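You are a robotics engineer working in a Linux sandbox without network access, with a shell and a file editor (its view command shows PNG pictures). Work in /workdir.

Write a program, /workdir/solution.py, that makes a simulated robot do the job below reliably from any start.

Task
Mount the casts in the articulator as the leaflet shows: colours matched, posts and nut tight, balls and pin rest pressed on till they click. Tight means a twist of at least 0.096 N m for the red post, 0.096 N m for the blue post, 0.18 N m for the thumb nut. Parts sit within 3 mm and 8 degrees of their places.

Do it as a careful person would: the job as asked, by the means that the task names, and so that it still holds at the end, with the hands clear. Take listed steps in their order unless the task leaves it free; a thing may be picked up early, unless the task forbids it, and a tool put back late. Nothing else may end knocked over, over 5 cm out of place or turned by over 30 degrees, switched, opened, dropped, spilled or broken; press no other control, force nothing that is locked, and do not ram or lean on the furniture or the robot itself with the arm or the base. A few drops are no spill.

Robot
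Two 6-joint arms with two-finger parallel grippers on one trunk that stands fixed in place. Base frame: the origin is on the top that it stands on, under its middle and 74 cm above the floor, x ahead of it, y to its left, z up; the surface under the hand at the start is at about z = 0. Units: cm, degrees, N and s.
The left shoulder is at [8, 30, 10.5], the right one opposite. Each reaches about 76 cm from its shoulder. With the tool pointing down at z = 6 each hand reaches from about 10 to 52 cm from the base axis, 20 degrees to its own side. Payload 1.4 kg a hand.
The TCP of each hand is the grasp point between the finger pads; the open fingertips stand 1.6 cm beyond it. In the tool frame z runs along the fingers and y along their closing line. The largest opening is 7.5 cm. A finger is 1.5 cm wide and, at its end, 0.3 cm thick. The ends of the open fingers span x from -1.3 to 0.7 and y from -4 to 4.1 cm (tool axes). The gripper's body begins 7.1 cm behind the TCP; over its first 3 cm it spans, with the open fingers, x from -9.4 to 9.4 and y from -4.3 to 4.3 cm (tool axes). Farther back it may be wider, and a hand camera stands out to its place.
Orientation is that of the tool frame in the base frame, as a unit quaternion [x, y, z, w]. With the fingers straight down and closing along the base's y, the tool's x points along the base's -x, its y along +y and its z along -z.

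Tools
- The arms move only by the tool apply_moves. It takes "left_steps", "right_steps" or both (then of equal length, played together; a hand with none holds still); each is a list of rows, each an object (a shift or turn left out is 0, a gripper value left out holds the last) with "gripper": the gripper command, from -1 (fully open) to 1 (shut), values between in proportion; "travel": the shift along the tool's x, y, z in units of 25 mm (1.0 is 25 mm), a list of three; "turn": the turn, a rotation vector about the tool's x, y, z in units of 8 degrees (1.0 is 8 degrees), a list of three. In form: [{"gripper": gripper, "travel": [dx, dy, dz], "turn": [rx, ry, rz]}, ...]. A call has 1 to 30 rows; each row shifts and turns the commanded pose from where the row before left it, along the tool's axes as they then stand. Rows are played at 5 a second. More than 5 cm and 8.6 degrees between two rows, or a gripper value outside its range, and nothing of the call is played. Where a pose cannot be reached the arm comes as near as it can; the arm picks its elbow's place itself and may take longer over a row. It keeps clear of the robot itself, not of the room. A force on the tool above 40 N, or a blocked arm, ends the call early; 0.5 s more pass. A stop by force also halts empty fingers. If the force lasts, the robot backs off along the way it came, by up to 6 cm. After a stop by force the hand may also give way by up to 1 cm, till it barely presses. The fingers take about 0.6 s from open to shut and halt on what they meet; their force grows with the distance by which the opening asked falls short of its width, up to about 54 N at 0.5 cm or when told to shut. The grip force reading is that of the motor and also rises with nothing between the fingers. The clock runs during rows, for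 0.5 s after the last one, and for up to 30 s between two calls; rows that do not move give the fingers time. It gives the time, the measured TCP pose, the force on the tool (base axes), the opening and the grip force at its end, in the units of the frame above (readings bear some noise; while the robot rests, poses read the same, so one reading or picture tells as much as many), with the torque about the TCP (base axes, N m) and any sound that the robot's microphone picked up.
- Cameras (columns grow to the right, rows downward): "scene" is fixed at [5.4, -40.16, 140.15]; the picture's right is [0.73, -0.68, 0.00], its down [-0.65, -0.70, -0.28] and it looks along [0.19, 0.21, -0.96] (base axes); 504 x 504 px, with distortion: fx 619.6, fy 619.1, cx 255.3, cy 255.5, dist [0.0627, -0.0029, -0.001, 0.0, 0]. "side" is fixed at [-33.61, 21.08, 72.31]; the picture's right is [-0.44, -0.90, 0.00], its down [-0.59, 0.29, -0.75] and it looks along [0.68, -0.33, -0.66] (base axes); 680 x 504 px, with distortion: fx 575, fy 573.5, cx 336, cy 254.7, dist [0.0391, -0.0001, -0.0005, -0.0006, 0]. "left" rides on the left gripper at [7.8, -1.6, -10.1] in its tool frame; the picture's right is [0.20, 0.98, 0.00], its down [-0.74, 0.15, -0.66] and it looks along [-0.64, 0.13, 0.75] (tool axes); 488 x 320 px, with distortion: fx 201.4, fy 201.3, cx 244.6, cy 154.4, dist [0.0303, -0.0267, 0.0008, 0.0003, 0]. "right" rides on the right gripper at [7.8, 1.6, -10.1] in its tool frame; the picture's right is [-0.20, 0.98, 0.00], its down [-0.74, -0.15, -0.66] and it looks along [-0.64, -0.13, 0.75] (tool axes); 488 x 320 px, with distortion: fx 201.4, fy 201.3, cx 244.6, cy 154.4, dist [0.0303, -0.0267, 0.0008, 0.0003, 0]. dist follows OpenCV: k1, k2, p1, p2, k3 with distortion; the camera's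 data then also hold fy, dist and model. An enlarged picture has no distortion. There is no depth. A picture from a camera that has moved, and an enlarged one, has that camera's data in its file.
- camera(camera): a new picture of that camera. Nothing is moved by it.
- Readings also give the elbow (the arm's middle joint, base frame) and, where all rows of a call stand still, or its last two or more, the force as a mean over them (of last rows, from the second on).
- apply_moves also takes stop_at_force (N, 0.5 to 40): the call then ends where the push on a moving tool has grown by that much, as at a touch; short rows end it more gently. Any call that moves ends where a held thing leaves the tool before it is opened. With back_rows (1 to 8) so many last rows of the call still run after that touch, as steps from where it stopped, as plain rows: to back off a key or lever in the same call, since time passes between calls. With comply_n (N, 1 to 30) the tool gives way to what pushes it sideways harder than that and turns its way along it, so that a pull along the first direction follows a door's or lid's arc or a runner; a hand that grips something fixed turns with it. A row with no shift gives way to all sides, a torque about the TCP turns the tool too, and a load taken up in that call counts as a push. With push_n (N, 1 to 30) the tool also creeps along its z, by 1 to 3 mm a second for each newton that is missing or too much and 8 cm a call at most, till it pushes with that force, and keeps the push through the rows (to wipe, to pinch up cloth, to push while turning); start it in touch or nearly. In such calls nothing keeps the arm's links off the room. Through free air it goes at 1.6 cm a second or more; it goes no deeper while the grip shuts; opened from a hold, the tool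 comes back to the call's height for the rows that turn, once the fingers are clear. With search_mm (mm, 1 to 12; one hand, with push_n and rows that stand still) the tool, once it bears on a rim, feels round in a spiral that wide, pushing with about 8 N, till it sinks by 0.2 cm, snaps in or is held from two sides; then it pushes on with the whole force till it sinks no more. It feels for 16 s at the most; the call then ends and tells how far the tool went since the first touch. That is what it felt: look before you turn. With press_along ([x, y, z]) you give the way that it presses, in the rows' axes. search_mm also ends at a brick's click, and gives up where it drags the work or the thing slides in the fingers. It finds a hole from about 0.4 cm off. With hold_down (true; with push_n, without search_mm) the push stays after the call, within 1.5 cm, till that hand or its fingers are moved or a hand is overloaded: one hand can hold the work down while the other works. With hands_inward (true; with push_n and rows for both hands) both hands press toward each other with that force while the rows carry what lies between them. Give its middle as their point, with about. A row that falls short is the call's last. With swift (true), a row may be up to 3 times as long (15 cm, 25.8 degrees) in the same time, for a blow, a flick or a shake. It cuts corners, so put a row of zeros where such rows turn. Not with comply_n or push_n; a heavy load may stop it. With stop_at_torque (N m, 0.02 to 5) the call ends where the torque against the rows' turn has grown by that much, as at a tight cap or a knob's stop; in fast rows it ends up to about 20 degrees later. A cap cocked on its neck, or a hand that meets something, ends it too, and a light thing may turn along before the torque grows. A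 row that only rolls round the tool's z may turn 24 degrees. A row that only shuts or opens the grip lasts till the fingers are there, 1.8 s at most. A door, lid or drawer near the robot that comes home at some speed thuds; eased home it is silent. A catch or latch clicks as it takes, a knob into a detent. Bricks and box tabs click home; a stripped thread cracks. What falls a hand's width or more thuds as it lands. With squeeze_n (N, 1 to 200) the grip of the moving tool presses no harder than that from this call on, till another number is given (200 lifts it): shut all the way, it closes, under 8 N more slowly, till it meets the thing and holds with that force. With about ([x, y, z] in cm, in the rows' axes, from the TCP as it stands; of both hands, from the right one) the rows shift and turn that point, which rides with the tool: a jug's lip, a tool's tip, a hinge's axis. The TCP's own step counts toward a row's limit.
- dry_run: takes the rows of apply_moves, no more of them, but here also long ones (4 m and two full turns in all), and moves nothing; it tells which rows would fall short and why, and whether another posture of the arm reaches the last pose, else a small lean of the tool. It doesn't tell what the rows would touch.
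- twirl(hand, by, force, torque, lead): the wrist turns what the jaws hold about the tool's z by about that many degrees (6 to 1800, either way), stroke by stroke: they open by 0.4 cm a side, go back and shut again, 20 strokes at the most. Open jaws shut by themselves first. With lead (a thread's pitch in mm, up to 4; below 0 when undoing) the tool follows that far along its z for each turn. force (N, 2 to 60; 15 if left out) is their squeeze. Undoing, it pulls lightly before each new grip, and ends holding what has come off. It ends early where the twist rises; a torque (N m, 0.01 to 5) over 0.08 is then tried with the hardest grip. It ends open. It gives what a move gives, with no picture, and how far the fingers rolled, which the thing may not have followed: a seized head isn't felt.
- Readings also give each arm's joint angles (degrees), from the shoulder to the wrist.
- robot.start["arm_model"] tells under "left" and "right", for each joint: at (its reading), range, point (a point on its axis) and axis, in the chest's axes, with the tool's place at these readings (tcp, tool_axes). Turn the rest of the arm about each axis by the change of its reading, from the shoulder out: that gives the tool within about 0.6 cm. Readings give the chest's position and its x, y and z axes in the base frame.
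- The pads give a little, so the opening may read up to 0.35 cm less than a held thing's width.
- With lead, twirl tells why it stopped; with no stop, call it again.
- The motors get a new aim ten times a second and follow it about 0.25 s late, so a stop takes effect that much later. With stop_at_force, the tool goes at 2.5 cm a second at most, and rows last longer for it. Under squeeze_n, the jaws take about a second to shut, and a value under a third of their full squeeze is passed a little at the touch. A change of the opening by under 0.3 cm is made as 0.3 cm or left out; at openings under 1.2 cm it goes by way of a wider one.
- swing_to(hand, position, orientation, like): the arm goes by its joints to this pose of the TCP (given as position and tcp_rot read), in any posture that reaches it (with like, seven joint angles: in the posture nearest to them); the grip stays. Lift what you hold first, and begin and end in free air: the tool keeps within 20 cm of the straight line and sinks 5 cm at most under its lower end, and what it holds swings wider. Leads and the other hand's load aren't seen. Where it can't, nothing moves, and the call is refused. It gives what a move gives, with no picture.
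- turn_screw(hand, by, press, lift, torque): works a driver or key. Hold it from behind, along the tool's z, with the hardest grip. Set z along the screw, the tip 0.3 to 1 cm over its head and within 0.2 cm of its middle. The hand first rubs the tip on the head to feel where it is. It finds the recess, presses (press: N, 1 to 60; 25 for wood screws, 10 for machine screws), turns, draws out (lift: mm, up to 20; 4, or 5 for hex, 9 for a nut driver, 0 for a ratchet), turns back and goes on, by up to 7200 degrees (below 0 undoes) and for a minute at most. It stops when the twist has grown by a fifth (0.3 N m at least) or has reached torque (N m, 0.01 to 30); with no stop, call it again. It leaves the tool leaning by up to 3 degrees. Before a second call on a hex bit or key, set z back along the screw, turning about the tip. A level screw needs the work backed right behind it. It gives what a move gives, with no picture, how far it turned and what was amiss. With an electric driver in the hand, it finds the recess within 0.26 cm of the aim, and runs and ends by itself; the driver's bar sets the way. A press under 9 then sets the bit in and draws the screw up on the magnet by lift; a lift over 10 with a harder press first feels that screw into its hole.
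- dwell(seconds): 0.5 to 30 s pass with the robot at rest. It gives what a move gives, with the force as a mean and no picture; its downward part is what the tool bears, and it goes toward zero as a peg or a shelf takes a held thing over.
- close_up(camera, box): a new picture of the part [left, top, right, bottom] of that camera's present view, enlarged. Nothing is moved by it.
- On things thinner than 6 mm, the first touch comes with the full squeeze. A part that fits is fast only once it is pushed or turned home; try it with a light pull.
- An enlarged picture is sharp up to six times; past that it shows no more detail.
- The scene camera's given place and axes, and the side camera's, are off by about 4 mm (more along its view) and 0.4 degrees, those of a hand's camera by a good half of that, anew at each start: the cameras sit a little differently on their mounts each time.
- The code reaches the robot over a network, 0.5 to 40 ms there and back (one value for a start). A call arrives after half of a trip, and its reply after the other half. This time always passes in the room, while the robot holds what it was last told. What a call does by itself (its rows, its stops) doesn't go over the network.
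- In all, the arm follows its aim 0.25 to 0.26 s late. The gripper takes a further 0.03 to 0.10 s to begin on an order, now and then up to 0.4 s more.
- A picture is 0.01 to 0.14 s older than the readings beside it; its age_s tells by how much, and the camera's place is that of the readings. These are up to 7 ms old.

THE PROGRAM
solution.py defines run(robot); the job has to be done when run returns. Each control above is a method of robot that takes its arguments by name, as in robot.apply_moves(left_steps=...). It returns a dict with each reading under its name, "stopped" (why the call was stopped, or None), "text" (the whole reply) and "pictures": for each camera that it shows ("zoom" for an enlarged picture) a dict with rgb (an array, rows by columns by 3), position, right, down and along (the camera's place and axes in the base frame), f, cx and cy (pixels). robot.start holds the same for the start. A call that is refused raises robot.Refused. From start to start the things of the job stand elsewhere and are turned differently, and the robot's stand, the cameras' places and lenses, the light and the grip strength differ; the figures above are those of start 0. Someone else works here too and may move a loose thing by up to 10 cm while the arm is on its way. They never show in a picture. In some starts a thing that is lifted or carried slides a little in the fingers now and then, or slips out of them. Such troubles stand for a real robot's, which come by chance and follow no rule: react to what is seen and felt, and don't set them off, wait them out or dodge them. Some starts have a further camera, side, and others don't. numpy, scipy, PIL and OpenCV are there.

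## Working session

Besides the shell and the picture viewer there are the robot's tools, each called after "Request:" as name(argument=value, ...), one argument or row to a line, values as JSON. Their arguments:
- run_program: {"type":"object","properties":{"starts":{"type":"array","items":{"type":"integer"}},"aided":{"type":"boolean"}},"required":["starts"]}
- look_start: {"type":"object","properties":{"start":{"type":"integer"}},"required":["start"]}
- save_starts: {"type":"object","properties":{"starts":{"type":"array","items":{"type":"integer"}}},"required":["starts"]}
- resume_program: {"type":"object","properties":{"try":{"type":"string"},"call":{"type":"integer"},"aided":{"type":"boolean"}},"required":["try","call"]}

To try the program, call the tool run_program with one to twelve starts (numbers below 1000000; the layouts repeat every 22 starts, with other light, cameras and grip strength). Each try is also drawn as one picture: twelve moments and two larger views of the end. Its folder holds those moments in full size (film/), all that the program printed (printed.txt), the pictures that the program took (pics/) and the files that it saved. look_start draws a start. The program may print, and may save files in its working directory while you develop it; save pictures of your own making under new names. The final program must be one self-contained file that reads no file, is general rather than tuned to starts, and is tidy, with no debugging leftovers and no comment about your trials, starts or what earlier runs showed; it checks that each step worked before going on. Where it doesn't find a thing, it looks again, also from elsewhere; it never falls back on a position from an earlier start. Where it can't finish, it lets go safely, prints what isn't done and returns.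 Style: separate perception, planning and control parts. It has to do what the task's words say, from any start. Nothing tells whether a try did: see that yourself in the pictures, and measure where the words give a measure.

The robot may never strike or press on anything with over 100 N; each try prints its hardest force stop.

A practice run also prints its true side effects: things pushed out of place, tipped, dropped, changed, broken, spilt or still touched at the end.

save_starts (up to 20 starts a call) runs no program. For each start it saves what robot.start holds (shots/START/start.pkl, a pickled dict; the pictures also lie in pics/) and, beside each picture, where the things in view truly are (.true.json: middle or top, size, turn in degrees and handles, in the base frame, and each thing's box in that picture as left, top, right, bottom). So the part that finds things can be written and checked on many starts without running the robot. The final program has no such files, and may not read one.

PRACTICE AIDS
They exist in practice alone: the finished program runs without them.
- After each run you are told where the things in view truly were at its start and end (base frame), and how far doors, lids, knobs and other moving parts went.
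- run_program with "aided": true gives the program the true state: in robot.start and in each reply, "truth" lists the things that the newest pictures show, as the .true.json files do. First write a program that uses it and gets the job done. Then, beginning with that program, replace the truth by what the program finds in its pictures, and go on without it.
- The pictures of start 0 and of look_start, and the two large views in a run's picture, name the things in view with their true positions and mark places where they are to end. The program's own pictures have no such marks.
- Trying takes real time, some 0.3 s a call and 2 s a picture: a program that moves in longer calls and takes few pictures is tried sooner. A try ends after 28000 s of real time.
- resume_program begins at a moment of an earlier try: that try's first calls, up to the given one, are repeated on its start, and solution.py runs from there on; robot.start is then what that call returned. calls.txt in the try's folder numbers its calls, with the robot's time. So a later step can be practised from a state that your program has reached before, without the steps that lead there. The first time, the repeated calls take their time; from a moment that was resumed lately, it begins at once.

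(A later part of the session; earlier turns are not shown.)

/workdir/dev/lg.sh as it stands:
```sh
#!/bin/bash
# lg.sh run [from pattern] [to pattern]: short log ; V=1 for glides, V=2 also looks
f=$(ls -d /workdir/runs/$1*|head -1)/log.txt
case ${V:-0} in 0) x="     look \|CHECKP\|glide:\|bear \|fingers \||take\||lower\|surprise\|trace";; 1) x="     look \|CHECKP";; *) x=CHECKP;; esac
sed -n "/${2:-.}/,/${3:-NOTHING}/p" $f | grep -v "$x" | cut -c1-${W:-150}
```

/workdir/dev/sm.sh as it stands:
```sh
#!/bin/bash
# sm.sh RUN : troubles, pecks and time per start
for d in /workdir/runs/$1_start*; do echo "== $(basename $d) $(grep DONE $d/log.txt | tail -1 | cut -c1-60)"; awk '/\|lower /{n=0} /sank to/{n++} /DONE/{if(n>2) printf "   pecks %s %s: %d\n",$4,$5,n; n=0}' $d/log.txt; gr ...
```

Request:
run_program(
  starts=[205,217,238,226,227,228,231,233,234,235,236,237],
  aided=true,
)

```text
start 205: the program ran to its end; ended at 1507 s after 1138 calls; force stops 0; side effects: none; picture: runs/050_start205/film.png
truly, at the start (base frame, cm): articulator base middle [31.0, -11.0, 1.4], turned 39.0 degrees; cross beam middle [18.4, 6.2, 0.5], turned -32.0 degrees; green mounting plate middle [25.5, -32.3, 0.8], turned 122.0 degrees; lower cast middle [47.1, -35.7, 1.9], turned -58.0 degrees; wax bite middle [64.7, -36.6, 0.5], turned -109.0 degrees; upper cast middle [46.9, -14.7, 2.2], turned -121.0 degrees; orange mounting plate middle [40.7, -22.2, 1.5], turned -95.0 degrees; upper arm middle [26.8, 13.5, 0.8], turned 45.0 degrees; incisal pin middle [13.9, 0.7, 7.0], turned -44.0 degrees; red post middle [6.6, 7.8, 5.2], turned -44.0 degrees; red hinge ball middle [53.4, -18.4, 0.9], turned -156.0 degrees; blue post middle [10.3, 4.2, 5.2],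 turned -44.0 degrees; blue hinge ball middle [35.0, 4.5, 0.9], turned -11.0 degrees; pin rest middle [19.7, 26.6, 0.6], turned 57.0 degrees; thumb nut middle [60.4, -21.8, 0.8], turned 27.0 degrees; wax box middle [26.2, 43.1, 2.0], turned -50.0 degrees
truly, at the end (base frame, cm): articulator base middle [30.8, -11.0, 1.4], turned 39.0 degrees; cross beam middle [26.8, -6.0, 8.8], turned -141.0 degrees; green mounting plate middle [30.4, -10.5, 2.3], turned 38.0 degrees; lower cast middle [30.4, -10.5, 4.4], turned 37.0 degrees; wax bite middle [30.1, -10.2, 6.3], turned 37.0 degrees; upper cast middle [30.4, -10.6, 8.6], turned 37.0 degrees; orange mounting plate middle [30.4, -10.6, 11.7], turned 38.0 degrees; upper arm middle [30.6, -10.9, 11.6], turned 39.0 degrees; incisal pin middle [34.7, -15.9, 8.5], turned -119.0 degrees; red post middle [22.5, -9.5, 5.9], turned 89.0 degrees; red hinge ball middle [22.5, -9.5, 10.6], turned -135.0 degrees; blue post middle [31.0, -2.5, 5.9], turned 30.0 degrees; blue hinge ball middle [31.0, -2.5, 10.6], turned 60.0 degrees; pin rest middle [34.7, -15.8, 2.1], turned 27.0 degrees; thumb nut middle [30.4, -10.6, 12.8], turned 81.0 degrees; wax box middle [26.2, 43.1, 2.0], turned -50.0 degrees

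start 217: the program ran to its end; ended at 1733 s after 1187 calls; force stops 0; side effects: none; picture: runs/050_start217/film.png
truly, at the start (base frame, cm): articulator base middle [16.0, 7.1, 1.4], turned -73.0 degrees; cross beam middle [33.3, 28.5, 0.5], turned -96.0 degrees; green mounting plate middle [31.8, -2.6, 0.8], turned 44.0 degrees; lower cast middle [39.3, 10.4, 1.9], turned -138.0 degrees; wax bite middle [48.8, -25.4, 0.5], turned -59.0 degrees; upper cast middle [36.3, -12.2, 2.2], turned 102.0 degrees; orange mounting plate middle [36.8, -35.4, 1.5], turned 160.0 degrees; upper arm middle [43.5, 25.6, 0.8], turned 0.0 degrees; incisal pin middle [23.5, 27.3, 7.0], turned -88.0 degrees; red post middle [23.3, 37.6, 5.2], turned -88.0 degrees; red hinge ball middle [17.5, -13.9, 0.9], turned -21.0 degrees; blue post middle [23.4, 32.4, 5.2], turned -88.0 degrees; blue hinge ball middle [45.9, 39.0, 0.9], turned 55.0 degrees; pin rest middle [44.9, 46.6, 0.6], turned 62.0 degrees; thumb nut middle [45.1, -3.9, 0.8], turned 40.0 degrees; parts board middle [23.4, 32.4, 2.1], turned -88.0 degrees
truly, at the end (base frame, cm): articulator base middle [16.0, 7.1, 1.4], turned -73.0 degrees; cross beam middle [22.1, 9.0, 8.8], turned 107.0 degrees; green mounting plate middle [16.6, 7.3, 2.3], turned -74.0 degrees; lower cast middle [16.6, 7.3, 4.4], turned -76.0 degrees; wax bite middle [17.0, 7.5, 6.3], turned -75.0 degrees; upper cast middle [16.5, 7.4, 8.6], turned -74.0 degrees; orange mounting plate middle [16.5, 7.4, 11.7], turned -73.0 degrees; upper arm middle [16.2, 7.3, 11.6], turned -74.0 degrees; incisal pin middle [10.1, 5.4, 8.5], turned -148.0 degrees; red post middle [20.5, 14.3, 5.9], turned -148.0 degrees; red hinge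 ball middle [20.5, 14.3, 10.6], turned -105.0 degrees; blue post middle [23.8, 3.8, 5.9], turned -73.0 degrees; blue hinge ball middle [23.8, 3.8, 10.6], turned -60.0 degrees; pin rest middle [10.1, 5.3, 2.1], turned -44.0 degrees; thumb nut middle [16.5, 7.4, 12.8], turned 37.0 degrees; parts board middle [23.4, 32.4, 2.1], turned -89.0 degrees

start 238: the program ran to its end; ended at 249 s after 154 calls; force stops 0; side effects: none; picture: runs/050_start238/film.png
truly, at the start (base frame, cm): articulator base middle [20.9, -22.9, 1.4], turned 142.0 degrees; cross beam middle [16.6, 7.4, 0.5], turned -51.0 degrees; green mounting plate middle [40.6, -16.6, 0.8], turned 3.0 degrees; lower cast middle [53.1, -16.1, 1.9], turned 135.0 degrees; wax bite middle [44.7, -32.2, 0.5], turned 169.0 degrees; upper cast middle [63.9, -33.8, 2.2], turned -77.0 degrees; orange mounting plate middle [35.0, -3.2, 1.5], turned -125.0 degrees; upper arm middle [23.8, 16.9, 0.8], turned 55.0 degrees; incisal pin middle [18.6, -5.0, 7.0], turned -49.0 degrees; red post middle [11.9, 2.7, 5.2], turned -49.0 degrees; red hinge ball middle [28.2, -33.1, 0.9], turned 177.0 degrees; blue post middle [15.3, -1.2, 5.2], turned -49.0 degrees; blue hinge ball middle [14.3, -9.6, 0.9], turned 168.0 degrees; pin rest middle [15.7, 29.1, 0.6], turned -148.0 degrees; thumb nut middle [30.7, -14.9, 0.8], turned 146.0 degrees; wax box middle [26.2, 43.1, 2.0], turned -50.0 degrees
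truly, at the end (base frame, cm): articulator base middle [20.9, -22.9, 1.4], turned 142.0 degrees; cross beam middle [22.4, 3.7, 0.5], turned -49.0 degrees; green mounting plate middle [40.6, -16.6, 0.8], turned 3.0 degrees; lower cast middle [53.1, -16.1, 1.9], turned 135.0 degrees; wax bite middle [44.7, -32.2, 0.5], turned 169.0 degrees; upper cast middle [63.9, -33.8, 2.2], turned -77.0 degrees; orange mounting plate middle [35.0, -3.2, 1.5], turned -125.0 degrees; upper arm middle [23.8, 16.9, 0.8], turned 55.0 degrees; incisal pin middle [18.6, -5.0, 7.0], turned -49.0 degrees; red post middle [11.9, 2.7, 5.2], turned -49.0 degrees; red hinge ball middle [28.2, -33.1, 0.9], turned 177.0 degrees; blue post middle [12.6, -24.5, 6.3], turned 76.0 degrees; blue hinge ball middle [14.3, -9.6, 0.9], turned 168.0 degrees; pin rest middle [15.7, 29.1, 0.6], turned -148.0 degrees; thumb nut middle [30.7, -14.9, 0.8], turned 146.0 degrees; wax box middle [26.2, 43.1, 2.0], turned -50.0 degrees
Stopped: the right arm does not reach there. Not done: blue post, red post, beam, blue ball, red ball, green plate, pin rest, lower cast, wax bite, upper cast, orange plate, upper arm, incisal pin, thumb nut.

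start 226: the program ran to its end; ended at 1122 s after 819 calls; force stops 0; side effects: none; picture: runs/050_start226/film.png
truly, at the start (base frame, cm): articulator base middle [34.2, 21.6, 1.4], turned -139.0 degrees; cross beam middle [47.7, 32.8, 0.5], turned -128.0 degrees; green mounting plate middle [23.6, 34.1, 0.8], turned 101.0 degrees; lower cast middle [15.2, 15.4, 1.9], turned -138.0 degrees; wax bite middle [12.0, -13.6, 0.5], turned -119.0 degrees; upper cast middle [24.0, 12.3, 2.2], turned 69.0 degrees; orange mounting plate middle [23.7, -8.2, 1.5], turned 23.0 degrees; upper arm middle [61.2, 46.0, 0.8], turned -60.0 degrees; incisal pin middle [39.9, 34.3, 7.0], turned -135.0 degrees; red post middle [47.2, 41.5, 5.2], turned -135.0 degrees; red hinge ball middle [37.7, 7.1, 0.9], turned -96.0 degrees; blue post middle [43.5, 37.8, 5.2], turned -135.0 degrees; blue hinge ball middle [47.7, 18.0, 0.9], turned 66.0 degrees; pin rest middle [28.9, 45.7, 0.6], turned -169.0 degrees; thumb nut middle [12.2, -2.7, 0.8], turned -90.0 degrees; putty base tub middle [21.9, -37.5, 3.8], turned -125.0 degrees
truly, at the end (base frame, cm): articulator base middle [34.2, 21.7, 1.4], turned -141.0 degrees; cross beam middle [38.2, 16.7, 8.8], turned 39.0 degrees; green mounting plate middle [34.6, 21.2, 2.3], turned -143.0 degrees; lower cast middle [34.6, 21.2, 4.4], turned -144.0 degrees; wax bite middle [34.9, 20.9, 6.3], turned -143.0 degrees; upper cast middle [34.5, 21.3, 8.6], turned -140.0 degrees; orange mounting plate middle [34.5, 21.3, 11.7], turned -140.0 degrees; upper arm middle [34.4, 21.6, 11.6], turned -142.0 degrees; incisal pin middle [30.5, 26.6, 8.5], turned -133.0 degrees; red post middle [42.5, 20.2, 5.9], turned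 -166.0 degrees; red hinge ball middle [42.5, 20.2, 10.6], turned 180.0 degrees; blue post middle [34.0, 13.3, 5.9], turned 74.0 degrees; blue hinge ball middle [34.0, 13.3, 10.6], turned -148.0 degrees; pin rest middle [30.3, 26.5, 2.1], turned 146.0 degrees; thumb nut middle [34.5, 21.3, 12.8], turned -104.0 degrees; putty base tub middle [21.9, -37.5, 3.8], turned -125.0 degrees

start 227: the program ran to its end; ended at 1274 s after 960 calls; force stops 0; side effects: none; picture: runs/050_start227/film.png
truly, at the start (base frame, cm): articulator base middle [31.0, -11.0, 1.4], turned 39.0 degrees; cross beam middle [18.4, 6.2, 0.5], turned -32.0 degrees; green mounting plate middle [25.5, -32.3, 0.8], turned 122.0 degrees; lower cast middle [47.1, -35.7, 1.9], turned -58.0 degrees; wax bite middle [64.7, -36.6, 0.5], turned -109.0 degrees; upper cast middle [46.9, -14.7, 2.2], turned -121.0 degrees; orange mounting plate middle [40.7, -22.2, 1.5], turned -95.0 degrees; upper arm middle [26.8, 13.5, 0.8], turned 45.0 degrees; incisal pin middle [13.9, 0.7, 7.0], turned -44.0 degrees; red post middle [6.6, 7.8, 5.2], turned -44.0 degrees; red hinge ball middle [53.4, -18.4, 0.9], turned -156.0 degrees; blue post middle [10.3, 4.2, 5.2], turned -44.0 degrees; blue hinge ball middle [35.0, 4.5, 0.9], turned -11.0 degrees; pin rest middle [19.7, 26.6, 0.6], turned 57.0 degrees; thumb nut middle [60.4, -21.8, 0.8], turned 27.0 degrees; wax box middle [26.2, 43.1, 2.0], turned -50.0 degrees
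truly, at the end (base frame, cm): articulator base middle [30.9, -11.0, 1.4], turned 39.0 degrees; cross beam middle [26.8, -6.0, 8.8], turned -141.0 degrees; green mounting plate middle [30.5, -10.6, 2.3], turned 39.0 degrees; lower cast middle [30.5, -10.6, 4.4], turned 38.0 degrees; wax bite middle [30.2, -10.3, 6.3], turned 39.0 degrees; upper cast middle [30.5, -10.6, 8.6], turned 39.0 degrees; orange mounting plate middle [30.5, -10.6, 11.7], turned 40.0 degrees; upper arm middle [30.7, -10.9, 11.6], turned 38.0 degrees; incisal pin middle [34.8, -15.9, 8.5], turned -118.0 degrees; red post middle [22.6, -9.5, 5.9], turned -60.0 degrees; red hinge ball middle [22.6, -9.5, 10.6], turned -158.0 degrees; blue post middle [31.1, -2.6, 5.9], turned 30.0 degrees; blue hinge ball middle [31.1, -2.6, 10.6], turned 58.0 degrees; pin rest middle [34.8, -15.8, 2.1], turned 27.0 degrees; thumb nut middle [30.5, -10.6, 12.8], turned -39.0 degrees; wax box middle [26.2, 43.1, 2.0], turned -50.0 degrees

start 228: the program ran to its end; ended at 1235 s after 915 calls; force stops 0; side effects: none; picture: runs/050_start228/film.png
truly, at the start (base frame, cm): articulator base middle [34.6, 8.6, 1.4], turned 111.0 degrees; cross beam middle [47.2, 25.7, 0.5], turned -136.0 degrees; green mounting plate middle [24.9, 32.0, 0.8], turned 95.0 degrees; lower cast middle [12.5, 14.1, 1.9], turned 1.0 degrees; wax bite middle [9.9, -14.6, 0.5], turned 59.0 degrees; upper cast middle [18.5, -3.7, 2.2], turned -142.0 degrees; orange mounting plate middle [21.9, -12.0, 1.5], turned -29.0 degrees; upper arm middle [57.9, 19.1, 0.8], turned -44.0 degrees; incisal pin middle [41.3, 29.5, 7.0], turned -132.0 degrees; red post middle [48.3, 37.0, 5.2], turned -132.0 degrees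; red hinge ball middle [11.8, 1.2, 0.9], turned -7.0 degrees; blue post middle [44.7, 33.2, 5.2], turned -132.0 degrees; blue hinge ball middle [42.1, 48.5, 0.9], turned -123.0 degrees; pin rest middle [66.9, 34.3, 0.6], turned -71.0 degrees; thumb nut middle [26.8, -29.3, 0.8], turned 141.0 degrees; parts board middle [44.7, 33.2, 2.1], turned -132.0 degrees
truly, at the end (base frame, cm): articulator base middle [34.6, 8.7, 1.4], turned 111.0 degrees; cross beam middle [28.6, 6.4, 8.8], turned 111.0 degrees; green mounting plate middle [34.0, 8.4, 2.3], turned 109.0 degrees; lower cast middle [34.0, 8.4, 4.4], turned 108.0 degrees; wax bite middle [33.5, 8.3, 6.3], turned 109.0 degrees; upper cast middle [34.0, 8.5, 8.6], turned 112.0 degrees; orange mounting plate middle [34.0, 8.5, 11.7], turned 112.0 degrees; upper arm middle [34.4, 8.6, 11.6], turned 110.0 degrees; incisal pin middle [40.4, 10.7, 8.5], turned -147.0 degrees; red post middle [30.5, 1.2, 5.9], turned 168.0 degrees; red hinge ball middle [30.5, 1.2, 10.6], turned -73.0 degrees; blue post middle [26.6, 11.5, 5.9], turned 47.0 degrees; blue hinge ball middle [26.6, 11.5, 10.6], turned 89.0 degrees; pin rest middle [40.3, 10.9, 2.1], turned -101.0 degrees; thumb nut middle [34.0, 8.5, 12.8], turned 154.0 degrees; putty base tub middle [21.9, -44.5, 3.8], turned -125.0 degrees

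start 231: the program ran to its end; ended at 1235 s after 907 calls; force stops 0; side effects: none; picture: runs/050_start231/film.png
truly, at the start (base frame, cm): articulator base middle [35.7, 14.1, 1.4], turned 76.0 degrees; cross beam middle [48.6, 31.0, 0.5], turned -123.0 degrees; green mounting plate middle [19.3, 21.0, 0.8], turned 49.0 degrees; lower cast middle [15.7, -13.5, 1.9], turned -128.0 degrees; wax bite middle [26.6, -8.5, 0.5], turned 39.0 degrees; upper cast middle [13.4, -1.9, 2.2], turned 45.0 degrees; orange mounting plate middle [14.7, 9.6, 1.5], turned 119.0 degrees; upper arm middle [55.9, 22.7, 0.8], turned -45.0 degrees; incisal pin middle [36.9, 37.5, 7.0], turned -144.0 degrees; red post middle [45.2, 43.5, 5.2], turned -144.0 degrees; red hinge ball middle [32.2, -25.0, 0.9], turned 155.0 degrees; blue post middle [41.0, 40.4, 5.2], turned -144.0 degrees; blue hinge ball middle [57.0, 47.3, 0.9], turned -122.0 degrees; pin rest middle [34.3, 54.0, 0.6], turned -141.0 degrees; thumb nut middle [11.8, -21.8, 0.8], turned -19.0 degrees; parts board middle [41.0, 40.4, 2.1], turned -144.0 degrees
truly, at the end (base frame, cm): articulator base middle [35.7, 14.1, 1.4], turned 76.0 degrees; cross beam middle [29.4, 15.7, 8.8], turned -104.0 degrees; green mounting plate middle [35.0, 14.2, 2.3], turned 75.0 degrees; lower cast middle [35.0, 14.2, 4.4], turned 75.0 degrees; wax bite middle [34.6, 14.4, 6.3], turned 77.0 degrees; upper cast middle [35.0, 14.3, 8.6], turned 78.0 degrees; orange mounting plate middle [35.0, 14.2, 11.7], turned 78.0 degrees; upper arm middle [35.4, 14.1, 11.6], turned 75.0 degrees; incisal pin middle [41.7, 12.3, 8.5], turned 171.0 degrees; red post middle [28.1, 10.3, 5.9], turned 156.0 degrees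; blue post middle [30.8, 21.0, 5.9], turned 67.0 degrees; blue hinge ball middle [30.8, 21.0, 10.6], turned 89.0 degrees; pin rest middle [41.7, 12.6, 2.1], turned 129.0 degrees; thumb nut middle [35.0, 14.2, 12.8], turned -28.0 degrees; putty base tub middle [21.9, -37.5, 3.8], turned -125.0 degrees; parts board middle [40.9, 40.4, 2.1], turned -144.0 degrees

start 233: the program ran to its end; ended at 1187 s after 890 calls; force stops 0; side effects: none; picture: runs/050_start233/film.png
truly, at the start (base frame, cm): articulator base middle [37.9, 17.5, 1.4], turned -93.0 degrees; cross beam middle [29.1, 41.2, 0.5], turned -70.0 degrees; green mounting plate middle [20.7, 25.1, 0.8], turned 165.0 degrees; lower cast middle [8.2, 11.2, 1.9], turned 87.0 degrees; wax bite middle [36.2, -24.5, 0.5], turned -169.0 degrees; upper cast middle [20.3, 14.5, 2.2], turned 128.0 degrees; orange mounting plate middle [29.7, -5.7, 1.5], turned -91.0 degrees; upper arm middle [46.2, 42.9, 0.8], turned -55.0 degrees; incisal pin middle [21.1, 32.8, 7.0], turned -86.0 degrees; red post middle [20.5, 43.0, 5.2], turned -86.0 degrees; red hinge ball middle [45.2, -13.4, 0.9], turned 17.0 degrees; blue post middle [20.9, 37.8, 5.2], turned -86.0 degrees; blue hinge ball middle [37.8, 58.4, 0.9], turned -95.0 degrees; pin rest middle [24.3, 57.6, 0.6], turned -166.0 degrees; thumb nut middle [14.5, -2.0, 0.8], turned -46.0 degrees; parts board middle [20.9, 37.8, 2.1], turned -86.0 degrees
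truly, at the end (base frame, cm): articulator base middle [37.9, 17.6, 1.4], turned -94.0 degrees; cross beam middle [44.3, 17.2, 8.8], turned -94.0 degrees; green mounting plate middle [38.5, 17.5, 2.3], turned -95.0 degrees; lower cast middle [38.5, 17.6, 4.4], turned -97.0 degrees; wax bite middle [39.0, 17.5, 6.3], turned -95.0 degrees; upper cast middle [38.5, 17.5, 8.6], turned -93.0 degrees; orange mounting plate middle [38.5, 17.5, 11.7], turned -93.0 degrees; upper arm middle [38.1, 17.6, 11.6], turned -95.0 degrees; incisal pin middle [31.8, 18.1, 8.5], turned -70.0 degrees; red post middle [44.7, 22.7, 5.9], turned 108.0 degrees; red hinge ball middle [44.7, 22.6, 10.6], turned 105.0 degrees; blue post middle [43.9, 11.7, 5.9], turned 108.0 degrees; blue hinge ball middle [43.9, 11.7, 10.6], turned -135.0 degrees; pin rest middle [31.7, 18.0, 2.1], turned -127.0 degrees; thumb nut middle [38.5, 17.5, 12.8], turned -48.0 degrees; parts board middle [20.8, 37.8, 2.1], turned -87.0 degrees

start 234: the program ran to its end; ended at 1243 s after 920 calls; force stops 0; side effects: none; picture: runs/050_start234/film.png
truly, at the start (base frame, cm): articulator base middle [29.4, 17.4, 1.4], turned -141.0 degrees; cross beam middle [50.1, 25.9, 0.5], turned -129.0 degrees; green mounting plate middle [11.9, 11.5, 0.8], turned 90.0 degrees; lower cast middle [10.1, -9.0, 1.9], turned 133.0 degrees; wax bite middle [23.2, -21.0, 0.5], turned -22.0 degrees; upper cast middle [34.5, -6.6, 2.2], turned -131.0 degrees; orange mounting plate middle [24.6, 1.3, 1.5], turned -49.0 degrees; upper arm middle [55.9, 15.6, 0.8], turned -45.0 degrees; incisal pin middle [41.4, 27.4, 7.0], turned -120.0 degrees; red post middle [46.6, 36.3, 5.2], turned -120.0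 degrees; red hinge ball middle [15.9, -5.7, 0.9], turned 105.0 degrees; blue post middle [44.0, 31.8, 5.2], turned -120.0 degrees; blue hinge ball middle [43.3, 41.6, 0.9], turned -110.0 degrees; pin rest middle [63.0, 29.4, 0.6], turned -107.0 degrees; thumb nut middle [37.2, 0.8, 0.8], turned -120.0 degrees; parts board middle [44.0, 31.8, 2.1], turned -120.0 degrees
truly, at the end (base frame, cm): articulator base middle [29.4, 17.3, 1.4], turned -141.0 degrees; cross beam middle [33.5, 12.4, 8.8], turned 39.0 degrees; green mounting plate middle [29.9, 16.8, 2.3], turned -141.0 degrees; lower cast middle [29.9, 16.8, 4.4], turned -141.0 degrees; wax bite middle [30.2, 16.4, 6.3], turned -139.0 degrees; upper cast middle [29.8, 16.8, 8.6], turned -137.0 degrees; orange mounting plate middle [29.9, 16.8, 11.7], turned -136.0 degrees; upper arm middle [29.6, 17.1, 11.6], turned -142.0 degrees; incisal pin middle [25.7, 22.1, 8.5], turned -134.0 degrees; red post middle [37.8, 15.8, 5.9], turned -150.0 degrees; red hinge ball middle [37.8, 15.8, 10.6], turned -104.0 degrees; blue post middle [29.3, 8.9, 5.9], turned -44.0 degrees; blue hinge ball middle [29.3, 8.9, 10.6], turned -165.0 degrees; pin rest middle [25.5, 22.1, 2.1], turned -62.0 degrees; thumb nut middle [29.9, 16.8, 12.8], turned -71.0 degrees; putty base tub middle [21.9, -44.5, 3.8], turned -125.0 degrees

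start 235: the program ran to its end; ended at 1343 s after 1016 calls; force stops 0; side effects: none; picture: runs/050_start235/film.png
truly, at the start (base frame, cm): articulator base middle [36.2, 14.3, 1.4], turned 122.0 degrees; cross beam middle [55.4, 29.2, 0.5], turned -151.0 degrees; green mounting plate middle [17.7, 21.9, 0.8], turned -94.0 degrees; lower cast middle [26.3, 33.0, 1.9], turned -31.0 degrees; wax bite middle [15.9, 8.1, 0.5], turned -48.0 degrees; upper cast middle [26.8, 1.5, 2.2], turned -123.0 degrees; orange mounting plate middle [4.8, 8.4, 1.5], turned -139.0 degrees; upper arm middle [73.5, 34.6, 0.8], turned 53.0 degrees; incisal pin middle [44.1, 37.1, 7.0], turned -109.0 degrees; red post middle [47.5, 46.7, 5.2], turned -109.0 degrees; red hinge ball middle [24.3, -7.5, 0.9], turned 178.0 degrees; blue post middle [45.8, 41.8, 5.2], turned -109.0 degrees; blue hinge ball middle [62.7, 41.5, 0.9], turned -35.0 degrees; pin rest middle [63.6, 18.1, 0.6], turned 104.0 degrees; thumb nut middle [23.7, -22.5, 0.8], turned -60.0 degrees; putty base tub middle [21.9, -37.5, 3.8], turned -125.0 degrees
truly, at the end (base frame, cm): articulator base middle [36.1, 14.3, 1.4], turned 122.0 degrees; cross beam middle [30.6, 10.9, 8.8], turned 122.0 degrees; green mounting plate middle [35.6, 14.0, 2.3], turned 120.0 degrees; lower cast middle [35.6, 14.0, 4.4], turned 118.0 degrees; wax bite middle [35.2, 13.7, 6.3], turned 120.0 degrees; upper cast middle [35.6, 14.0, 8.6], turned 121.0 degrees; orange mounting plate middle [35.6, 14.0, 11.7], turned 121.0 degrees; upper arm middle [35.9, 14.2, 11.6], turned 121.0 degrees; incisal pin middle [41.4, 17.5, 8.5], turned -138.0 degrees; red post middle [33.5, 6.3, 5.9], turned 178.0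 degrees; red hinge ball middle [33.5, 6.3, 10.6], turned 89.0 degrees; blue post middle [27.7, 15.6, 5.9], turned -153.0 degrees; blue hinge ball middle [27.7, 15.6, 10.6], turned 75.0 degrees; pin rest middle [41.4, 17.6, 2.1], turned 58.0 degrees; thumb nut middle [35.6, 14.0, 12.8], turned -44.0 degrees; putty base tub middle [21.9, -37.5, 3.8], turned -125.0 degrees

start 236: the program ran to its end; ended at 3033 s after 1758 calls; force stops 0; side effects: none; picture: runs/050_start236/film.png
truly, at the start (base frame, cm): articulator base middle [19.6, -3.1, 1.4], turned 102.0 degrees; cross beam middle [31.6, 15.5, 0.5], turned -85.0 degrees; green mounting plate middle [21.0, -18.6, 0.8], turned 132.0 degrees; lower cast middle [20.6, -29.6, 1.9], turned -117.0 degrees; wax bite middle [29.7, -41.5, 0.5], turned 132.0 degrees; upper cast middle [40.8, -10.6, 2.2], turned -45.0 degrees; orange mounting plate middle [41.9, -21.2, 1.5], turned 17.0 degrees; upper arm middle [44.2, 20.0, 0.8], turned -110.0 degrees; incisal pin middle [23.9, 11.1, 7.0], turned -99.0 degrees; red post middle [25.6, 21.3, 5.2], turned -99.0 degrees; red hinge ball middle [33.8, -31.8, 0.9], turned 81.0 degrees; blue post middle [24.8, 16.1, 5.2], turned -99.0 degrees; blue hinge ball middle [39.2, 6.5, 0.9], turned -116.0 degrees; pin rest middle [36.3, 42.5, 0.6], turned -133.0 degrees; thumb nut middle [40.2, -44.1, 0.8], turned -70.0 degrees; parts board middle [24.8, 16.1, 2.1], turned -99.0 degrees
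truly, at the end (base frame, cm): articulator base middle [43.1, 15.7, 1.4], turned 12.0 degrees; cross beam middle [41.8, 22.0, 8.8], turned -168.0 degrees; green mounting plate middle [43.0, 16.4, 2.3], turned 10.0 degrees; lower cast middle [43.0, 16.4, 4.4], turned 9.0 degrees; wax bite middle [42.9, 16.8, 6.3], turned 9.0 degrees; upper cast middle [42.9, 16.4, 8.6], turned 10.0 degrees; orange mounting plate middle [42.9, 16.4, 11.7], turned 10.0 degrees; upper arm middle [42.9, 16.0, 11.6], turned 11.0 degrees; incisal pin middle [44.2, 9.7, 8.5], turned -98.0 degrees; red post middle [36.4, 20.9, 5.9], turned -159.0 degrees; red hinge ball middle [36.4, 20.9, 10.6], turned -120.0 degrees; blue post middle [47.2, 23.2, 5.9], turned 65.0 degrees; blue hinge ball middle [47.2, 23.2, 10.6], turned -66.0 degrees; pin rest middle [44.4, 9.7, 2.1], turned -133.0 degrees; thumb nut middle [42.9, 16.4, 12.8], turned 42.0 degrees; parts board middle [24.8, 16.3, 2.1], turned -100.0 degrees

start 237: the program ran to its end; ended at 1277 s after 959 calls; force stops 0; side effects: none; picture: runs/050_start237/film.png
truly, at the start (base frame, cm): articulator base middle [32.6, 17.6, 1.4], turned -78.0 degrees; cross beam middle [31.6, 41.1, 0.5], turned -87.0 degrees; green mounting plate middle [22.3, 1.1, 0.8], turned 71.0 degrees; lower cast middle [10.6, -0.8, 1.9], turned -104.0 degrees; wax bite middle [23.8, -26.9, 0.5], turned -133.0 degrees; upper cast middle [44.1, -28.5, 2.2], turned -70.0 degrees; orange mounting plate middle [37.8, 1.2, 1.5], turned -92.0 degrees; upper arm middle [43.9, 40.7, 0.8], turned -6.0 degrees; incisal pin middle [23.0, 32.1, 7.0], turned -104.0 degrees; red post middle [25.5, 42.0, 5.2], turned -104.0 degrees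; red hinge ball middle [32.1, -6.9, 0.9], turned 163.0 degrees; blue post middle [24.3, 37.0, 5.2], turned -104.0 degrees; blue hinge ball middle [44.1, 55.3, 0.9], turned 127.0 degrees; pin rest middle [18.3, 25.5, 0.6], turned 111.0 degrees; thumb nut middle [16.7, 10.4, 0.8], turned -158.0 degrees; parts board middle [24.3, 37.0, 2.1], turned -104.0 degrees
truly, at the end (base frame, cm): articulator base middle [32.6, 17.6, 1.4], turned -78.0 degrees; cross beam middle [39.0, 18.9, 8.8], turned -78.0 degrees; green mounting plate middle [33.3, 17.7, 2.3], turned -80.0 degrees; lower cast middle [33.3, 17.7, 4.4], turned -81.0 degrees; wax bite middle [33.6, 17.8, 6.3], turned -81.0 degrees; upper cast middle [33.2, 17.7, 8.6], turned -80.0 degrees; orange mounting plate middle [33.2, 17.7, 11.7], turned -80.0 degrees; upper arm middle [32.8, 17.7, 11.6], turned -79.0 degrees; incisal pin middle [26.6, 16.4, 8.5], turned -178.0 degrees; red post middle [37.8, 24.3, 5.9], turned 1.0 degrees; red hinge ball middle [37.8, 24.3, 10.6], turned 106.0 degrees; blue post middle [40.0, 13.5, 5.9], turned 106.0 degrees; blue hinge ball middle [40.0, 13.5, 10.6], turned -137.0 degrees; pin rest middle [26.6, 16.3, 2.1], turned -173.0 degrees; thumb nut middle [33.2, 17.7, 12.8], turned -138.0 degrees; parts board middle [24.2, 37.0, 2.1], turned -104.0 degrees
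```

```bash
cd /workdir; N=14 W=130 dev/sm.sh 050
```

```text
== 050_start205 [1137 1502s] DONE thumb nut cpu 307 07:23
   pecks upper arm: 3
[180 312s] ||||TROUBLE in glide : a part slipped out of the right hand @ ['glide', 'command', 'call']
[440 640s]     > apply_moves {'heard': 'thud'}
[450 663s] |||TROUBLE in check_seated : the red ball is not where it was @ ['check_seated']
[472 685s] |||||TROUBLE in sight : the red ball is not where it was @ ['sight']
== 050_start217 [1185 1728s] DONE thumb nut cpu 652 07:31
   pecks thumb nut: 3
[580 993s]    gone scene ['upper arm']
[784 1216s] |||||TROUBLE in sight : the lower cast lies otherwise than was thought @ ['sight']
== 050_start226 [818 1118s] DONE thumb nut cpu 231 07:16
== 050_start227 [959 1269s] DONE thumb nut cpu 244 07:18
[415 611s] |||TROUBLE in press : the red ball did not click @ ['press']
[436 632s] |||TROUBLE in press : the red ball did not click @ ['press']
[457 651s] |||TROUBLE in press : the red ball did not click @ ['press']
== 050_start228 [913 1230s] DONE thumb nut cpu 259 07:18
[393 579s]    gone scene ['upper cast']
[393 579s] ||||TROUBLE in lower : the upper cast is not where it was @ ['lower', 'go_over', 'look_round']
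[519 709s] ||||TROUBLE in set_down : a part slipped out of the right hand @ ['set_down', 'go_over', 'go', 'travel', 'command', 'ca
== 050_start231 [906 1228s] DONE thumb nut cpu 251 07:18
[708 902s] ||||TROUBLE in reach_for : the right arm was stopped in row 10 (right hand): the arm was blocked (arm near the robot's 
[714 910s] ||||TROUBLE in reach_for : the right arm came too near to the robot @ ['reach_for', 'go_over', 'go', 'travel', 'command
== 050_start233 [889 1180s] DONE thumb nut cpu 249 07:16
[463 634s]    gone left ['pin rest']
[463 634s] ||||TROUBLE in reach_for : the pin rest is not where it was @ ['reach_for', 'go_over', 'look_round']
== 050_start234 [918 1238s] DONE thumb nut cpu 256 07:19
== 050_start235 [1014 1338s] DONE thumb nut cpu 287 07:20
[316 487s]    gone left ['blue ball']
[316 487s] ||||TROUBLE in reach_for : the blue ball is not where it was @ ['reach_for', 'go_over', 'look_round']
[329 504s] ||||TROUBLE in reach_for : something is in the right arm's way @ ['reach_for', 'go_over', 'go', 'route']
[333 507s] ||||TROUBLE in reach_for : something is in the right arm's way @ ['reach_for', 'go_over', 'go', 'route']
[337 512s] ||||TROUBLE in reach_for : something is in the right arm's way @ ['reach_for', 'go_over', 'go', 'route']
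[341 517s] ||||TROUBLE in reach_for : something is in the right arm's way @ ['reach_for', 'go_over', 'go', 'route']
[345 523s] ||||TROUBLE in reach_for : something is in the right arm's way @ ['reach_for', 'go_over', 'go', 'route']
[363 547s] |||||TROUBLE in glide : the right arm came too near to the robot @ ['glide', 'command', 'call']
== 050_start236 [1756 3028s] DONE thumb nut cpu 1265 07:57
[314 483s] ||||||TROUBLE in bear_down : the left arm came too near to the robot @ ['bear_down', 'command', 'call']
[320 490s]    gone scene ['upper arm']
[320 490s] ||||TROUBLE in set_down : the upper arm is not where it was @ ['set_down', 'go_over', 'look_round']
[365 566s]     > apply_moves {'stopped': 'stopped in row 5 (left hand): the held thing left the tool; the commanded pose is now th
[365 566s] ||||TROUBLE in look_down_on : a part slipped out of the left hand @ ['look_down_on', 'go', 'travel', 'command', 'call']
[402 634s] ||||TROUBLE in look_down_on : no hand gets a view there @ ['look_down_on']
[432 677s]    gone scene ['base']
[520 917s] ||||TROUBLE in look_down_on : no hand gets a view there @ ['look_down_on']
[547 988s] |||TROUBLE in find : not found: base @ ['find']
[655 1240s] ||||TROUBLE in look_down_on : no hand gets a view there @ ['look_down_on']
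[671 1284s] |||TROUBLE in find : not found: base @ ['find']
[749 1456s] ||||TROUBLE in look_down_on : no hand gets a view there @ ['look_down_on']
[790 1573s] |||TROUBLE in find : not found: base @ ['find']
[870 1746s] ||||TROUBLE in look_down_on : no hand gets a view there @ ['look_down_on']
== 050_start237 [958 1273s] DONE thumb nut cpu 250 07:19
[285 478s]    gone left ['beam']
[285 478s] ||||TROUBLE in reach_for : the beam is not where it was @ ['reach_for', 'go_over', 'look_round']
== 050_start238 
[122 210s] ||||TROUBLE in glide : the right arm does not reach there @ ['glide', '_postures']
[125 212s] |||TROUBLE in glide : the right arm came too near to the robot @ ['glide', 'command', 'call']
[127 212s]    gone scene ['beam']
[130 212s] ||TROUBLE in attempt : no hand can turn the blue post @ ['attempt', '__init__']
[134 223s] ||TROUBLE in attempt : no hand can turn the blue post @ ['attempt', '__init__']
[138 230s] ||TROUBLE in attempt : no hand can turn the blue post @ ['attempt', '__init__']
[140 236s] |||TROUBLE in glide : the right arm does not reach there @ ['glide', '_postures']
[142 238s] |||TROUBLE in glide : the right arm does not reach there @ ['glide', '_postures']
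[144 239s] |||TROUBLE in glide : the right arm does not reach there @ ['glide', '_postures']
[146 241s] |||TROUBLE in glide : the right arm does not reach there @ ['glide', '_postures']
[148 243s] |||TROUBLE in glide : the right arm does not reach there @ ['glide', '_postures']
[150 245s] |||TROUBLE in glide : the right arm does not reach there @ ['glide', '_postures']
[152 246s] |||TROUBLE in glide : the right arm does not reach there @ ['glide', '_postures']
```

```bash
cd /workdir; V=2 W=170 dev/lg.sh 050_start238 | grep -v "look [slr] \|surprise\|at truth\|confirm\|search " | sed -n 1,75p
```

```text
[0 0s] survey
[13 0s]    arrow scene orange plate True 0.83 0.03 0 120
[21 45s]    swing left [ 0.  0. -0. -0.  0.  0.]
[23 48s]    swing right [0. 0. 0. 0. 0. 0.]
[25 50s]    swing right [-0.3  0.  -0.   0.1 -0.1 -0.3]
[25 50s] |find [base, wax box, green plate, thumb nut]
[32 50s]    arrow scene green plate True 0.74 0.05 0 120
[33 50s] do blue post
[34 50s] ||calibrate right
[36 64s]    fingers seen m0.69 [ 7.62  1.44 -9.88]
[39 66s]    fingers seen m0.67 [ 7.61  1.42 -9.88]
[42 71s]    fingers seen m0.66 [ 7.66  1.4  -9.88]
[43 71s]    cal [ 1.42  0.09 -0.15] [-0.02 -0.26 -0.1  -0.47  0.2   2.42  0.07 -1.66] mount [ 7.67  1.41 -9.87]
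[45 76s]    swing right [-0.1 -0.  -0.1 -0.2  0.  -0.3]
[45 76s] ||calibrate left
[47 80s]    fingers seen m0.69 [  7.99  -1.79 -10.04]
[50 85s]    fingers seen m0.64 [  7.98  -1.8  -10.05]
[53 90s]    fingers seen m0.66 [  8.    -1.8  -10.03]
[54 90s]    cal [ 1.1   0.33 -0.19] [ 0.01 -0.51 -0.71  0.04  0.16  3.88 -1.23  2.32] mount [  7.94  -1.81 -10.08]
[54 90s]    astray 23.61 -0.71 0.1
[54 90s]    plan leg(left grip(tilt 0) [20. 12.  0.] c2.4 relay) -14.999999999999998
[54 90s] ||take left blue post grip(tilt 0)
[64 130s]   truth blue post [15.3, -1.2, 5.2] yaw -49.0 tilt 0 [0.8, 9.6] belief [15.19 -1.21  5.22] yaw -48.4 tilt 0.1
[65 131s]    fingers 1.71 21.4 {'squeeze_n': 25}
[68 134s]    in hand [ 0.1   0.03 -0.39 -0.3  -0.    0.47]
[68 134s] |||set_down left blue post .
[74 141s]    glide: miss [-0.14  0.06  0.09] F [ 0.5 -0.2  1.8] (0.0, 1)
[75 142s]    glide: miss [-0.12  0.11  0.43] F [ 0.  -1.   4.2] (0.0, 1)
[75 142s]   truth blue post [20.2, 12.2, 4.4] yaw 57.0 tilt 1 [0.0, 8.8] belief [19.87 12.11  4.38] yaw 56.6 tilt 0.1
[76 143s]    fingers 3.11 0.0 {}
[78 145s]   truth blue post [20.1, 12.2, 4.4] yaw 57.0 tilt 0 [0.0, 8.8] belief [19.85 12.14  4.4 ] yaw 56.6 tilt 0.0
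[78 145s]    plan leg(right grip(tilt 45) [ 12.45 -24.57   1.51] c7.9 last) -14.999999999999998
[79 174s] ||take right blue post grip(tilt 45)
[89 183s]   truth blue post [20.1, 12.2, 4.4] yaw 57.0 tilt 0 [0.0, 8.8] belief [19.87 12.13  4.4 ] yaw 56.1 tilt 0.0
[90 185s]    fingers 1.71 20.9 {'squeeze_n': 25}
[93 187s]    in hand [ 0.17 -0.03 -0.1  -0.58  0.16 -0.09]
[93 187s] |||lower right blue post .
[95 190s]    swing right [ 1.1 -0.1 -0.4 -0.6  0.   0.9]
[101 196s]    = blue post: true xy [0.07 0.06] z [3.0, 11.8] yaw -70 tilt 0 | belief [0.01 0.01 1.43] yaw -70.6 tilt 0.5
[102 197s]    glide: miss [-0.33  0.01  0.39] F [ 0.6 -0.8  3.1] (2.7, 1)
[103 197s]    sank to 1.07 False [0.03 0.   0.  ] 2.7 1
[104 198s]    glide: miss [-0.25  0.02  0.15] F [ 0.2 -0.7 -2.4] (3.4, 1)
[108 200s]    = blue post: true xy [ 0.13 -0.02] z [3.1, 12.0] yaw -68 tilt 0 | belief [0.07 0.01 1.51] yaw -70.6 tilt 0.0
[109 202s]    glide: miss [-0.22  0.07  0.31] F [ 1.8 -0.4  2.8] (2.7, 1)
[111 203s]    glide: miss [-0.25  0.07  0.44] F [0.3 1.1 3.7] (2.6, 1)
[112 203s]    sank to 0.94 False [0. 0. 0.] 2.6 1
[113 204s]    glide: miss [-0.19  0.04  0.02] F [-1.7 -0.2 -1.7] (3.3, 1)
[117 205s]    = blue post: true xy [-0.02 -0.14] z [3.2, 12.0] yaw -67 tilt 0 | belief [-0.07 -0.09  1.52] yaw -70.4 tilt 0.1
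[118 207s]    glide: miss [-0.14  0.01  0.07] F [-0.1  0.4  0. ] (2.4, 1)
[120 209s]    glide: miss [-0.07  0.02  0.09] F [ 1.4 -0.8  1.7] (1.9, 0)
[121 209s]    sank to 0.20 True [0.12 0.   0.  ] 1.9 0
[121 209s]    = blue post: true xy [ 0.06 -0.08] z [1.9, 10.7] yaw -66 tilt 0 | belief [0.06 0.05 0.2 ] yaw -70.0 tilt 0.3
[122 210s]    fingers 3.11 0.0 {}
[122 210s] ||||TROUBLE in glide : the right arm does not reach there @ ['glide', '_postures']
[122 210s] |recover blue post the right arm does not reach there
[123 210s]    astray 0.22 0.19 0.0
[124 211s]    fingers 4.41 0.1 {}
[125 212s]     > apply_moves {'right hand out of reach, approached as far as the arm can': "row 1 (row 1: the arm would meet the robot's body; short by 0.8 cm and 3.0 deg
[125 212s]    halts [np.float64(-0.21838057108228065)]
[125 212s] |||TROUBLE in glide : the right arm came too near to the robot @ ['glide', 'command', 'call']
[127 212s]    gone scene ['beam']
[127 212s] ||find [beam]
[129 212s]    astray 0.22 0.19 0.0
[130 212s]    astray 0.09 0.17 0.3
[130 212s]    sweep None
[130 212s]    sweep None
[130 212s]    sweep None
[130 212s]    sweep None
[130 212s]    sweep None
[130 212s]    sweep None
[130 212s]    sweep None
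[130 212s]    sweep None
[130 212s]    sweep None
[130 212s]    sweep None
[130 212s]    sweep None
```

```bash
cd /workdir && sed -n 346,480p src/f_planner.py
```

```text
        raised = [replace(g, pose=shifted(g.pose, 0.6 * Z)) for g in grips]
        ways = {side: self.grip_costs(side, name, raised, self.belief.pose(name), 0.5) for side in SIDES}
        side = min(SIDES, key=lambda s: ways[s][0].min() + self.change_cost(s))
        costs, turns = ways[side]
        k = costs.argmin()
        return (side, replace(grips[k], pose=turns[k] @ grips[k].pose)) if np.isfinite(costs[k]) else None

    def change_cost(self, side):
        return 0.0 if side == self.working else 0.5

    def sweep(self, name, T, grips):
        """The hand, the grip and the angle of the longest clockwise stroke that turns a part at T."""
        yaws = -np.arange(0, 720, 6) * DEG
        turns = pose(rotation=rot(yaws[:, None] * Z))
        strokes = []
        for side, grip in itertools.product(SIDES, grips):
            room = self.room(side, {name: T}, parked=True)
            costs = self.tool_costs(side, T @ turns[:60] @ grip.pose, np.full(60, grip.opening), room, 0.6)
            fine = np.tile(costs < 6, 2)
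            for first in np.flatnonzero(fine[:60] & ~np.roll(fine, 1)[:60]):
                count = np.argmin(fine[first:])
                worth = min(count, 34) * (1 - 0.12 * (costs[(first + np.arange(count)) % 60].mean() + self.change_cost(side)))
                first, count = first + max(count - 34, 0) // 2, min(count, 34)
                strokes.append((worth, side, replace(grip, pose=turns[first] @ grip.pose), (count - 1) * 6 * DEG))
        return max(strokes, key=lambda s: s[0])[1:] if strokes else None

    def handy_rests(self, name, T, sides, near):
        """For each of a few places that these hands reach well: the free poses in which a part at T may be left there."""
        spots = grid_of([(8, -45), (52, 46)], 3.0)
        spots = spots[self.finder.table.depth(spots) > 5 + SHAPES[name].radius]
        rests = pose(level(spots, 0))[:, None] @ resting_poses(name, T)
        balls, free = placed_balls(rests.reshape(-1, 4, 4), BALLS[name]), np.inf
        awkward = 0.05 * norm(spots - near[:2]) + 0.5 * self.finder.unexplained(level(spots, 0))
        for side in sides:
            room, outward = self.room(side, {name: None}, True), spots - self.belief.hands[side].chain.foot[:2]
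            free = np.minimum(free, room.clearance(balls, np.inf).reshape(len(spots), -1))
            tools = pose(level(spots, 3), rot(np.arctan2(*outward.T[::-1])[:, None] * Z) @ rot(-10 * DEG * Y) @ DOWN)
            awkward += (np.abs(norm(outward) - 34) + self.tool_costs(side, tools, np.full(len(spots), 5.0), room, 3)) / len(sides)
        order = np.argsort(awkward - 2 * free.mean(1))
        order = order[np.isfinite(awkward[order]) & (free[order].max(1) > 2)]
        return [rests[k][free[k] > 2] for k in order[spread_out(spots[order], 7, 6)]]

    def transfer(self, name, T, goal, lift, drop):
        """The first leg of a part's way from T to its goal: straight there, or to a rest on the table for a new grip."""
        grips = GRIPS[name]
        takes = {side: self.grip_costs(side, name, grips, T, lift) for side in SIDES}
        gives = {side: self.grip_costs(side, name, grips, goal, drop) for side in SIDES}

        def leg(side, take, give, to):
            costs = take[0] + give[0]
            k = costs.argmin()
            grip = replace(grips[k], pose=take[1][k] @ grips[k].pose)
            return Leg(side, grip, to @ give[1][k] @ inverse(take[1][k]), costs[k], to is goal)

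        plans = [[leg(side, takes[side], gives[side], goal)] for side in SIDES]

        def cost(plan):
            return sum(one.cost for one in plan) + RELAY_COST * (len(plan) - 1) + self.change_cost(plan[0].side)

        for first, second in sorted(itertools.product(SIDES, SIDES), key=lambda p: takes[p[0]][0].min() + gives[p[1]][0].min()):
            floor = takes[first][0].min() + gives[second][0].min() + RELAY_COST + 2
            if min(map(cost, plans)) <= floor + 1:
                break
            for rests in self.handy_rests(name, T, {first, second}, goal[:3, 3]):
                if min(map(cost, plans)) <= floor + 1:
                    break
                for rest in rests:
                    put = self.grip_costs(first, name, grips, rest, 1.5, np.isfinite(takes[first][0]))
                    if np.isfinite(put[0].min()):
                        again = self.grip_costs(second, name, grips, rest, 1.5, np.isfinite(gives[second][0]))
                        plans.append([leg(first, takes[first], put, rest), leg(second, again, gives[second], goal)])
        best = min(plans, key=cost)
        return best[0] if np.isfinite(cost(best)) else None

    def put_away(self, side, name, grip, fall=0.0):
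        """Legs that take a part in this grip to handy places on the table, or so little over it; the best first."""
        T, room, legs = self.belief.pose(name), self.room(side, {name: None}, True), []
        for rest in itertools.chain(*self.handy_rests(name, T, [side], T[:3, 3])):
            rests = rest @ alike(name, np.eye(4))
            costs = self.tool_costs(side, shifted(rests @ grip.pose, fall * Z), np.full(len(rests), grip.opening), room, 1.5)
            costs[np.abs((rests @ grip.pose)[:, 2, 1]) > 0.14] = np.inf
            legs.append(Leg(side, grip, rests[costs.argmin()], costs.min()))
        return sorted((leg for leg in legs if np.isfinite(leg.cost)), key=lambda leg: leg.cost)

    def bring_nearer(self, name, T, goal, lift, drop):
        """A leg that takes a part, by whatever grip reaches it, to a place from where it can go on; or None."""
        grips, own = all_grips(name, T), {name: None if name in OUTLINE_GRIPS else T}
        tools, openings = np.array([g.on(T) for g in grips]), np.array([g.opening for g in grips])
        costs = np.array([self.tool_costs(side, tools, openings, self.room(side, own, True), lift) for side in SIDES])
        costs += [g.cost + self.restless * self.random.random() for g in grips]
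        best = zip(*np.unravel_index(np.argsort(costs, None)[:min(np.isfinite(costs).sum(), 3)], costs.shape))
        legs = (leg for hand, k in best for leg in self.put_away(SIDES[hand], name, grips[k])[:24:2])
        return next((leg for leg in legs if self.transfer(name, leg.goal, goal, 1.5, drop)), None)

    def room_for_posts(self):
        """Where a stud is too near an arm's foot to screw a post on: a leg that slides the base a little. Else None."""
        T, feet = self.belief.pose("base"), np.array([hand.chain.foot for hand in self.belief.hands.values()])

        def room_at(B):
            return norm(carry(B, np.array([step.seat for step in STEPS[:2]]))[:, None] - feet).min()

        if room_at(T) > 12.5:
            return None
        middle, room = point(T, SHAPES["base"].centre), self.room("left", {"base": None}, True)
        goals = [shifted(turned(T, rot(yaw * DEG * Z), middle), shift)
                 for shift in level(np.vstack([circle(3.4)[::2], circle(2)[::5]]), 0) for yaw in range(-18, 19, 6)]
        for goal in sorted(goals, key=room_at, reverse=True)[:40]:
            if room.clearance(placed_balls(between(T, goal, (0.5, 1)), BALLS["base"]), np.inf).min() > 0.8:
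                leg = self.somehow(lambda: self.transfer("base", T, goal, 1.5, 1.5))
                if leg and leg.last:
                    return leg
        return None

    def next_leg(self, step, seat):
        task = step.name, self.belief.pose(step.name), seat, step.lift, step.entry + 0.7
        return self.somehow(lambda: self.transfer(*task), lambda: self.bring_nearer(*task))


def spread_out(spots, apart, count):
    """The numbers of the first few spots that lie this far apart."""
    out = []
    for k, spot in enumerate(spots):
        if len(out) < count and (norm(spots[out] - spot) >= apart).all():
            out.append(k)
    return out


def resting_poses(name, T):
    """The poses in which a part that is now at T may be left on the table, with its middle over the origin."""
    yaws = np.arange(0, 360, 45) * DEG
    count = 0 if name == "incisal pin" else 1 if name in ROUND_PARTS else 4 if name == "beam" else 8
    standing = [flat_pose(0, 0, yaw) for yaw in yaws[:count]]
    may_lie = name == "incisal pin" or "ball" in name or lies(T) and name in ROUND_PARTS
    return np.array(standing + [lying_pose(name, 0, 0, yaw) for yaw in yaws if may_lie])
```

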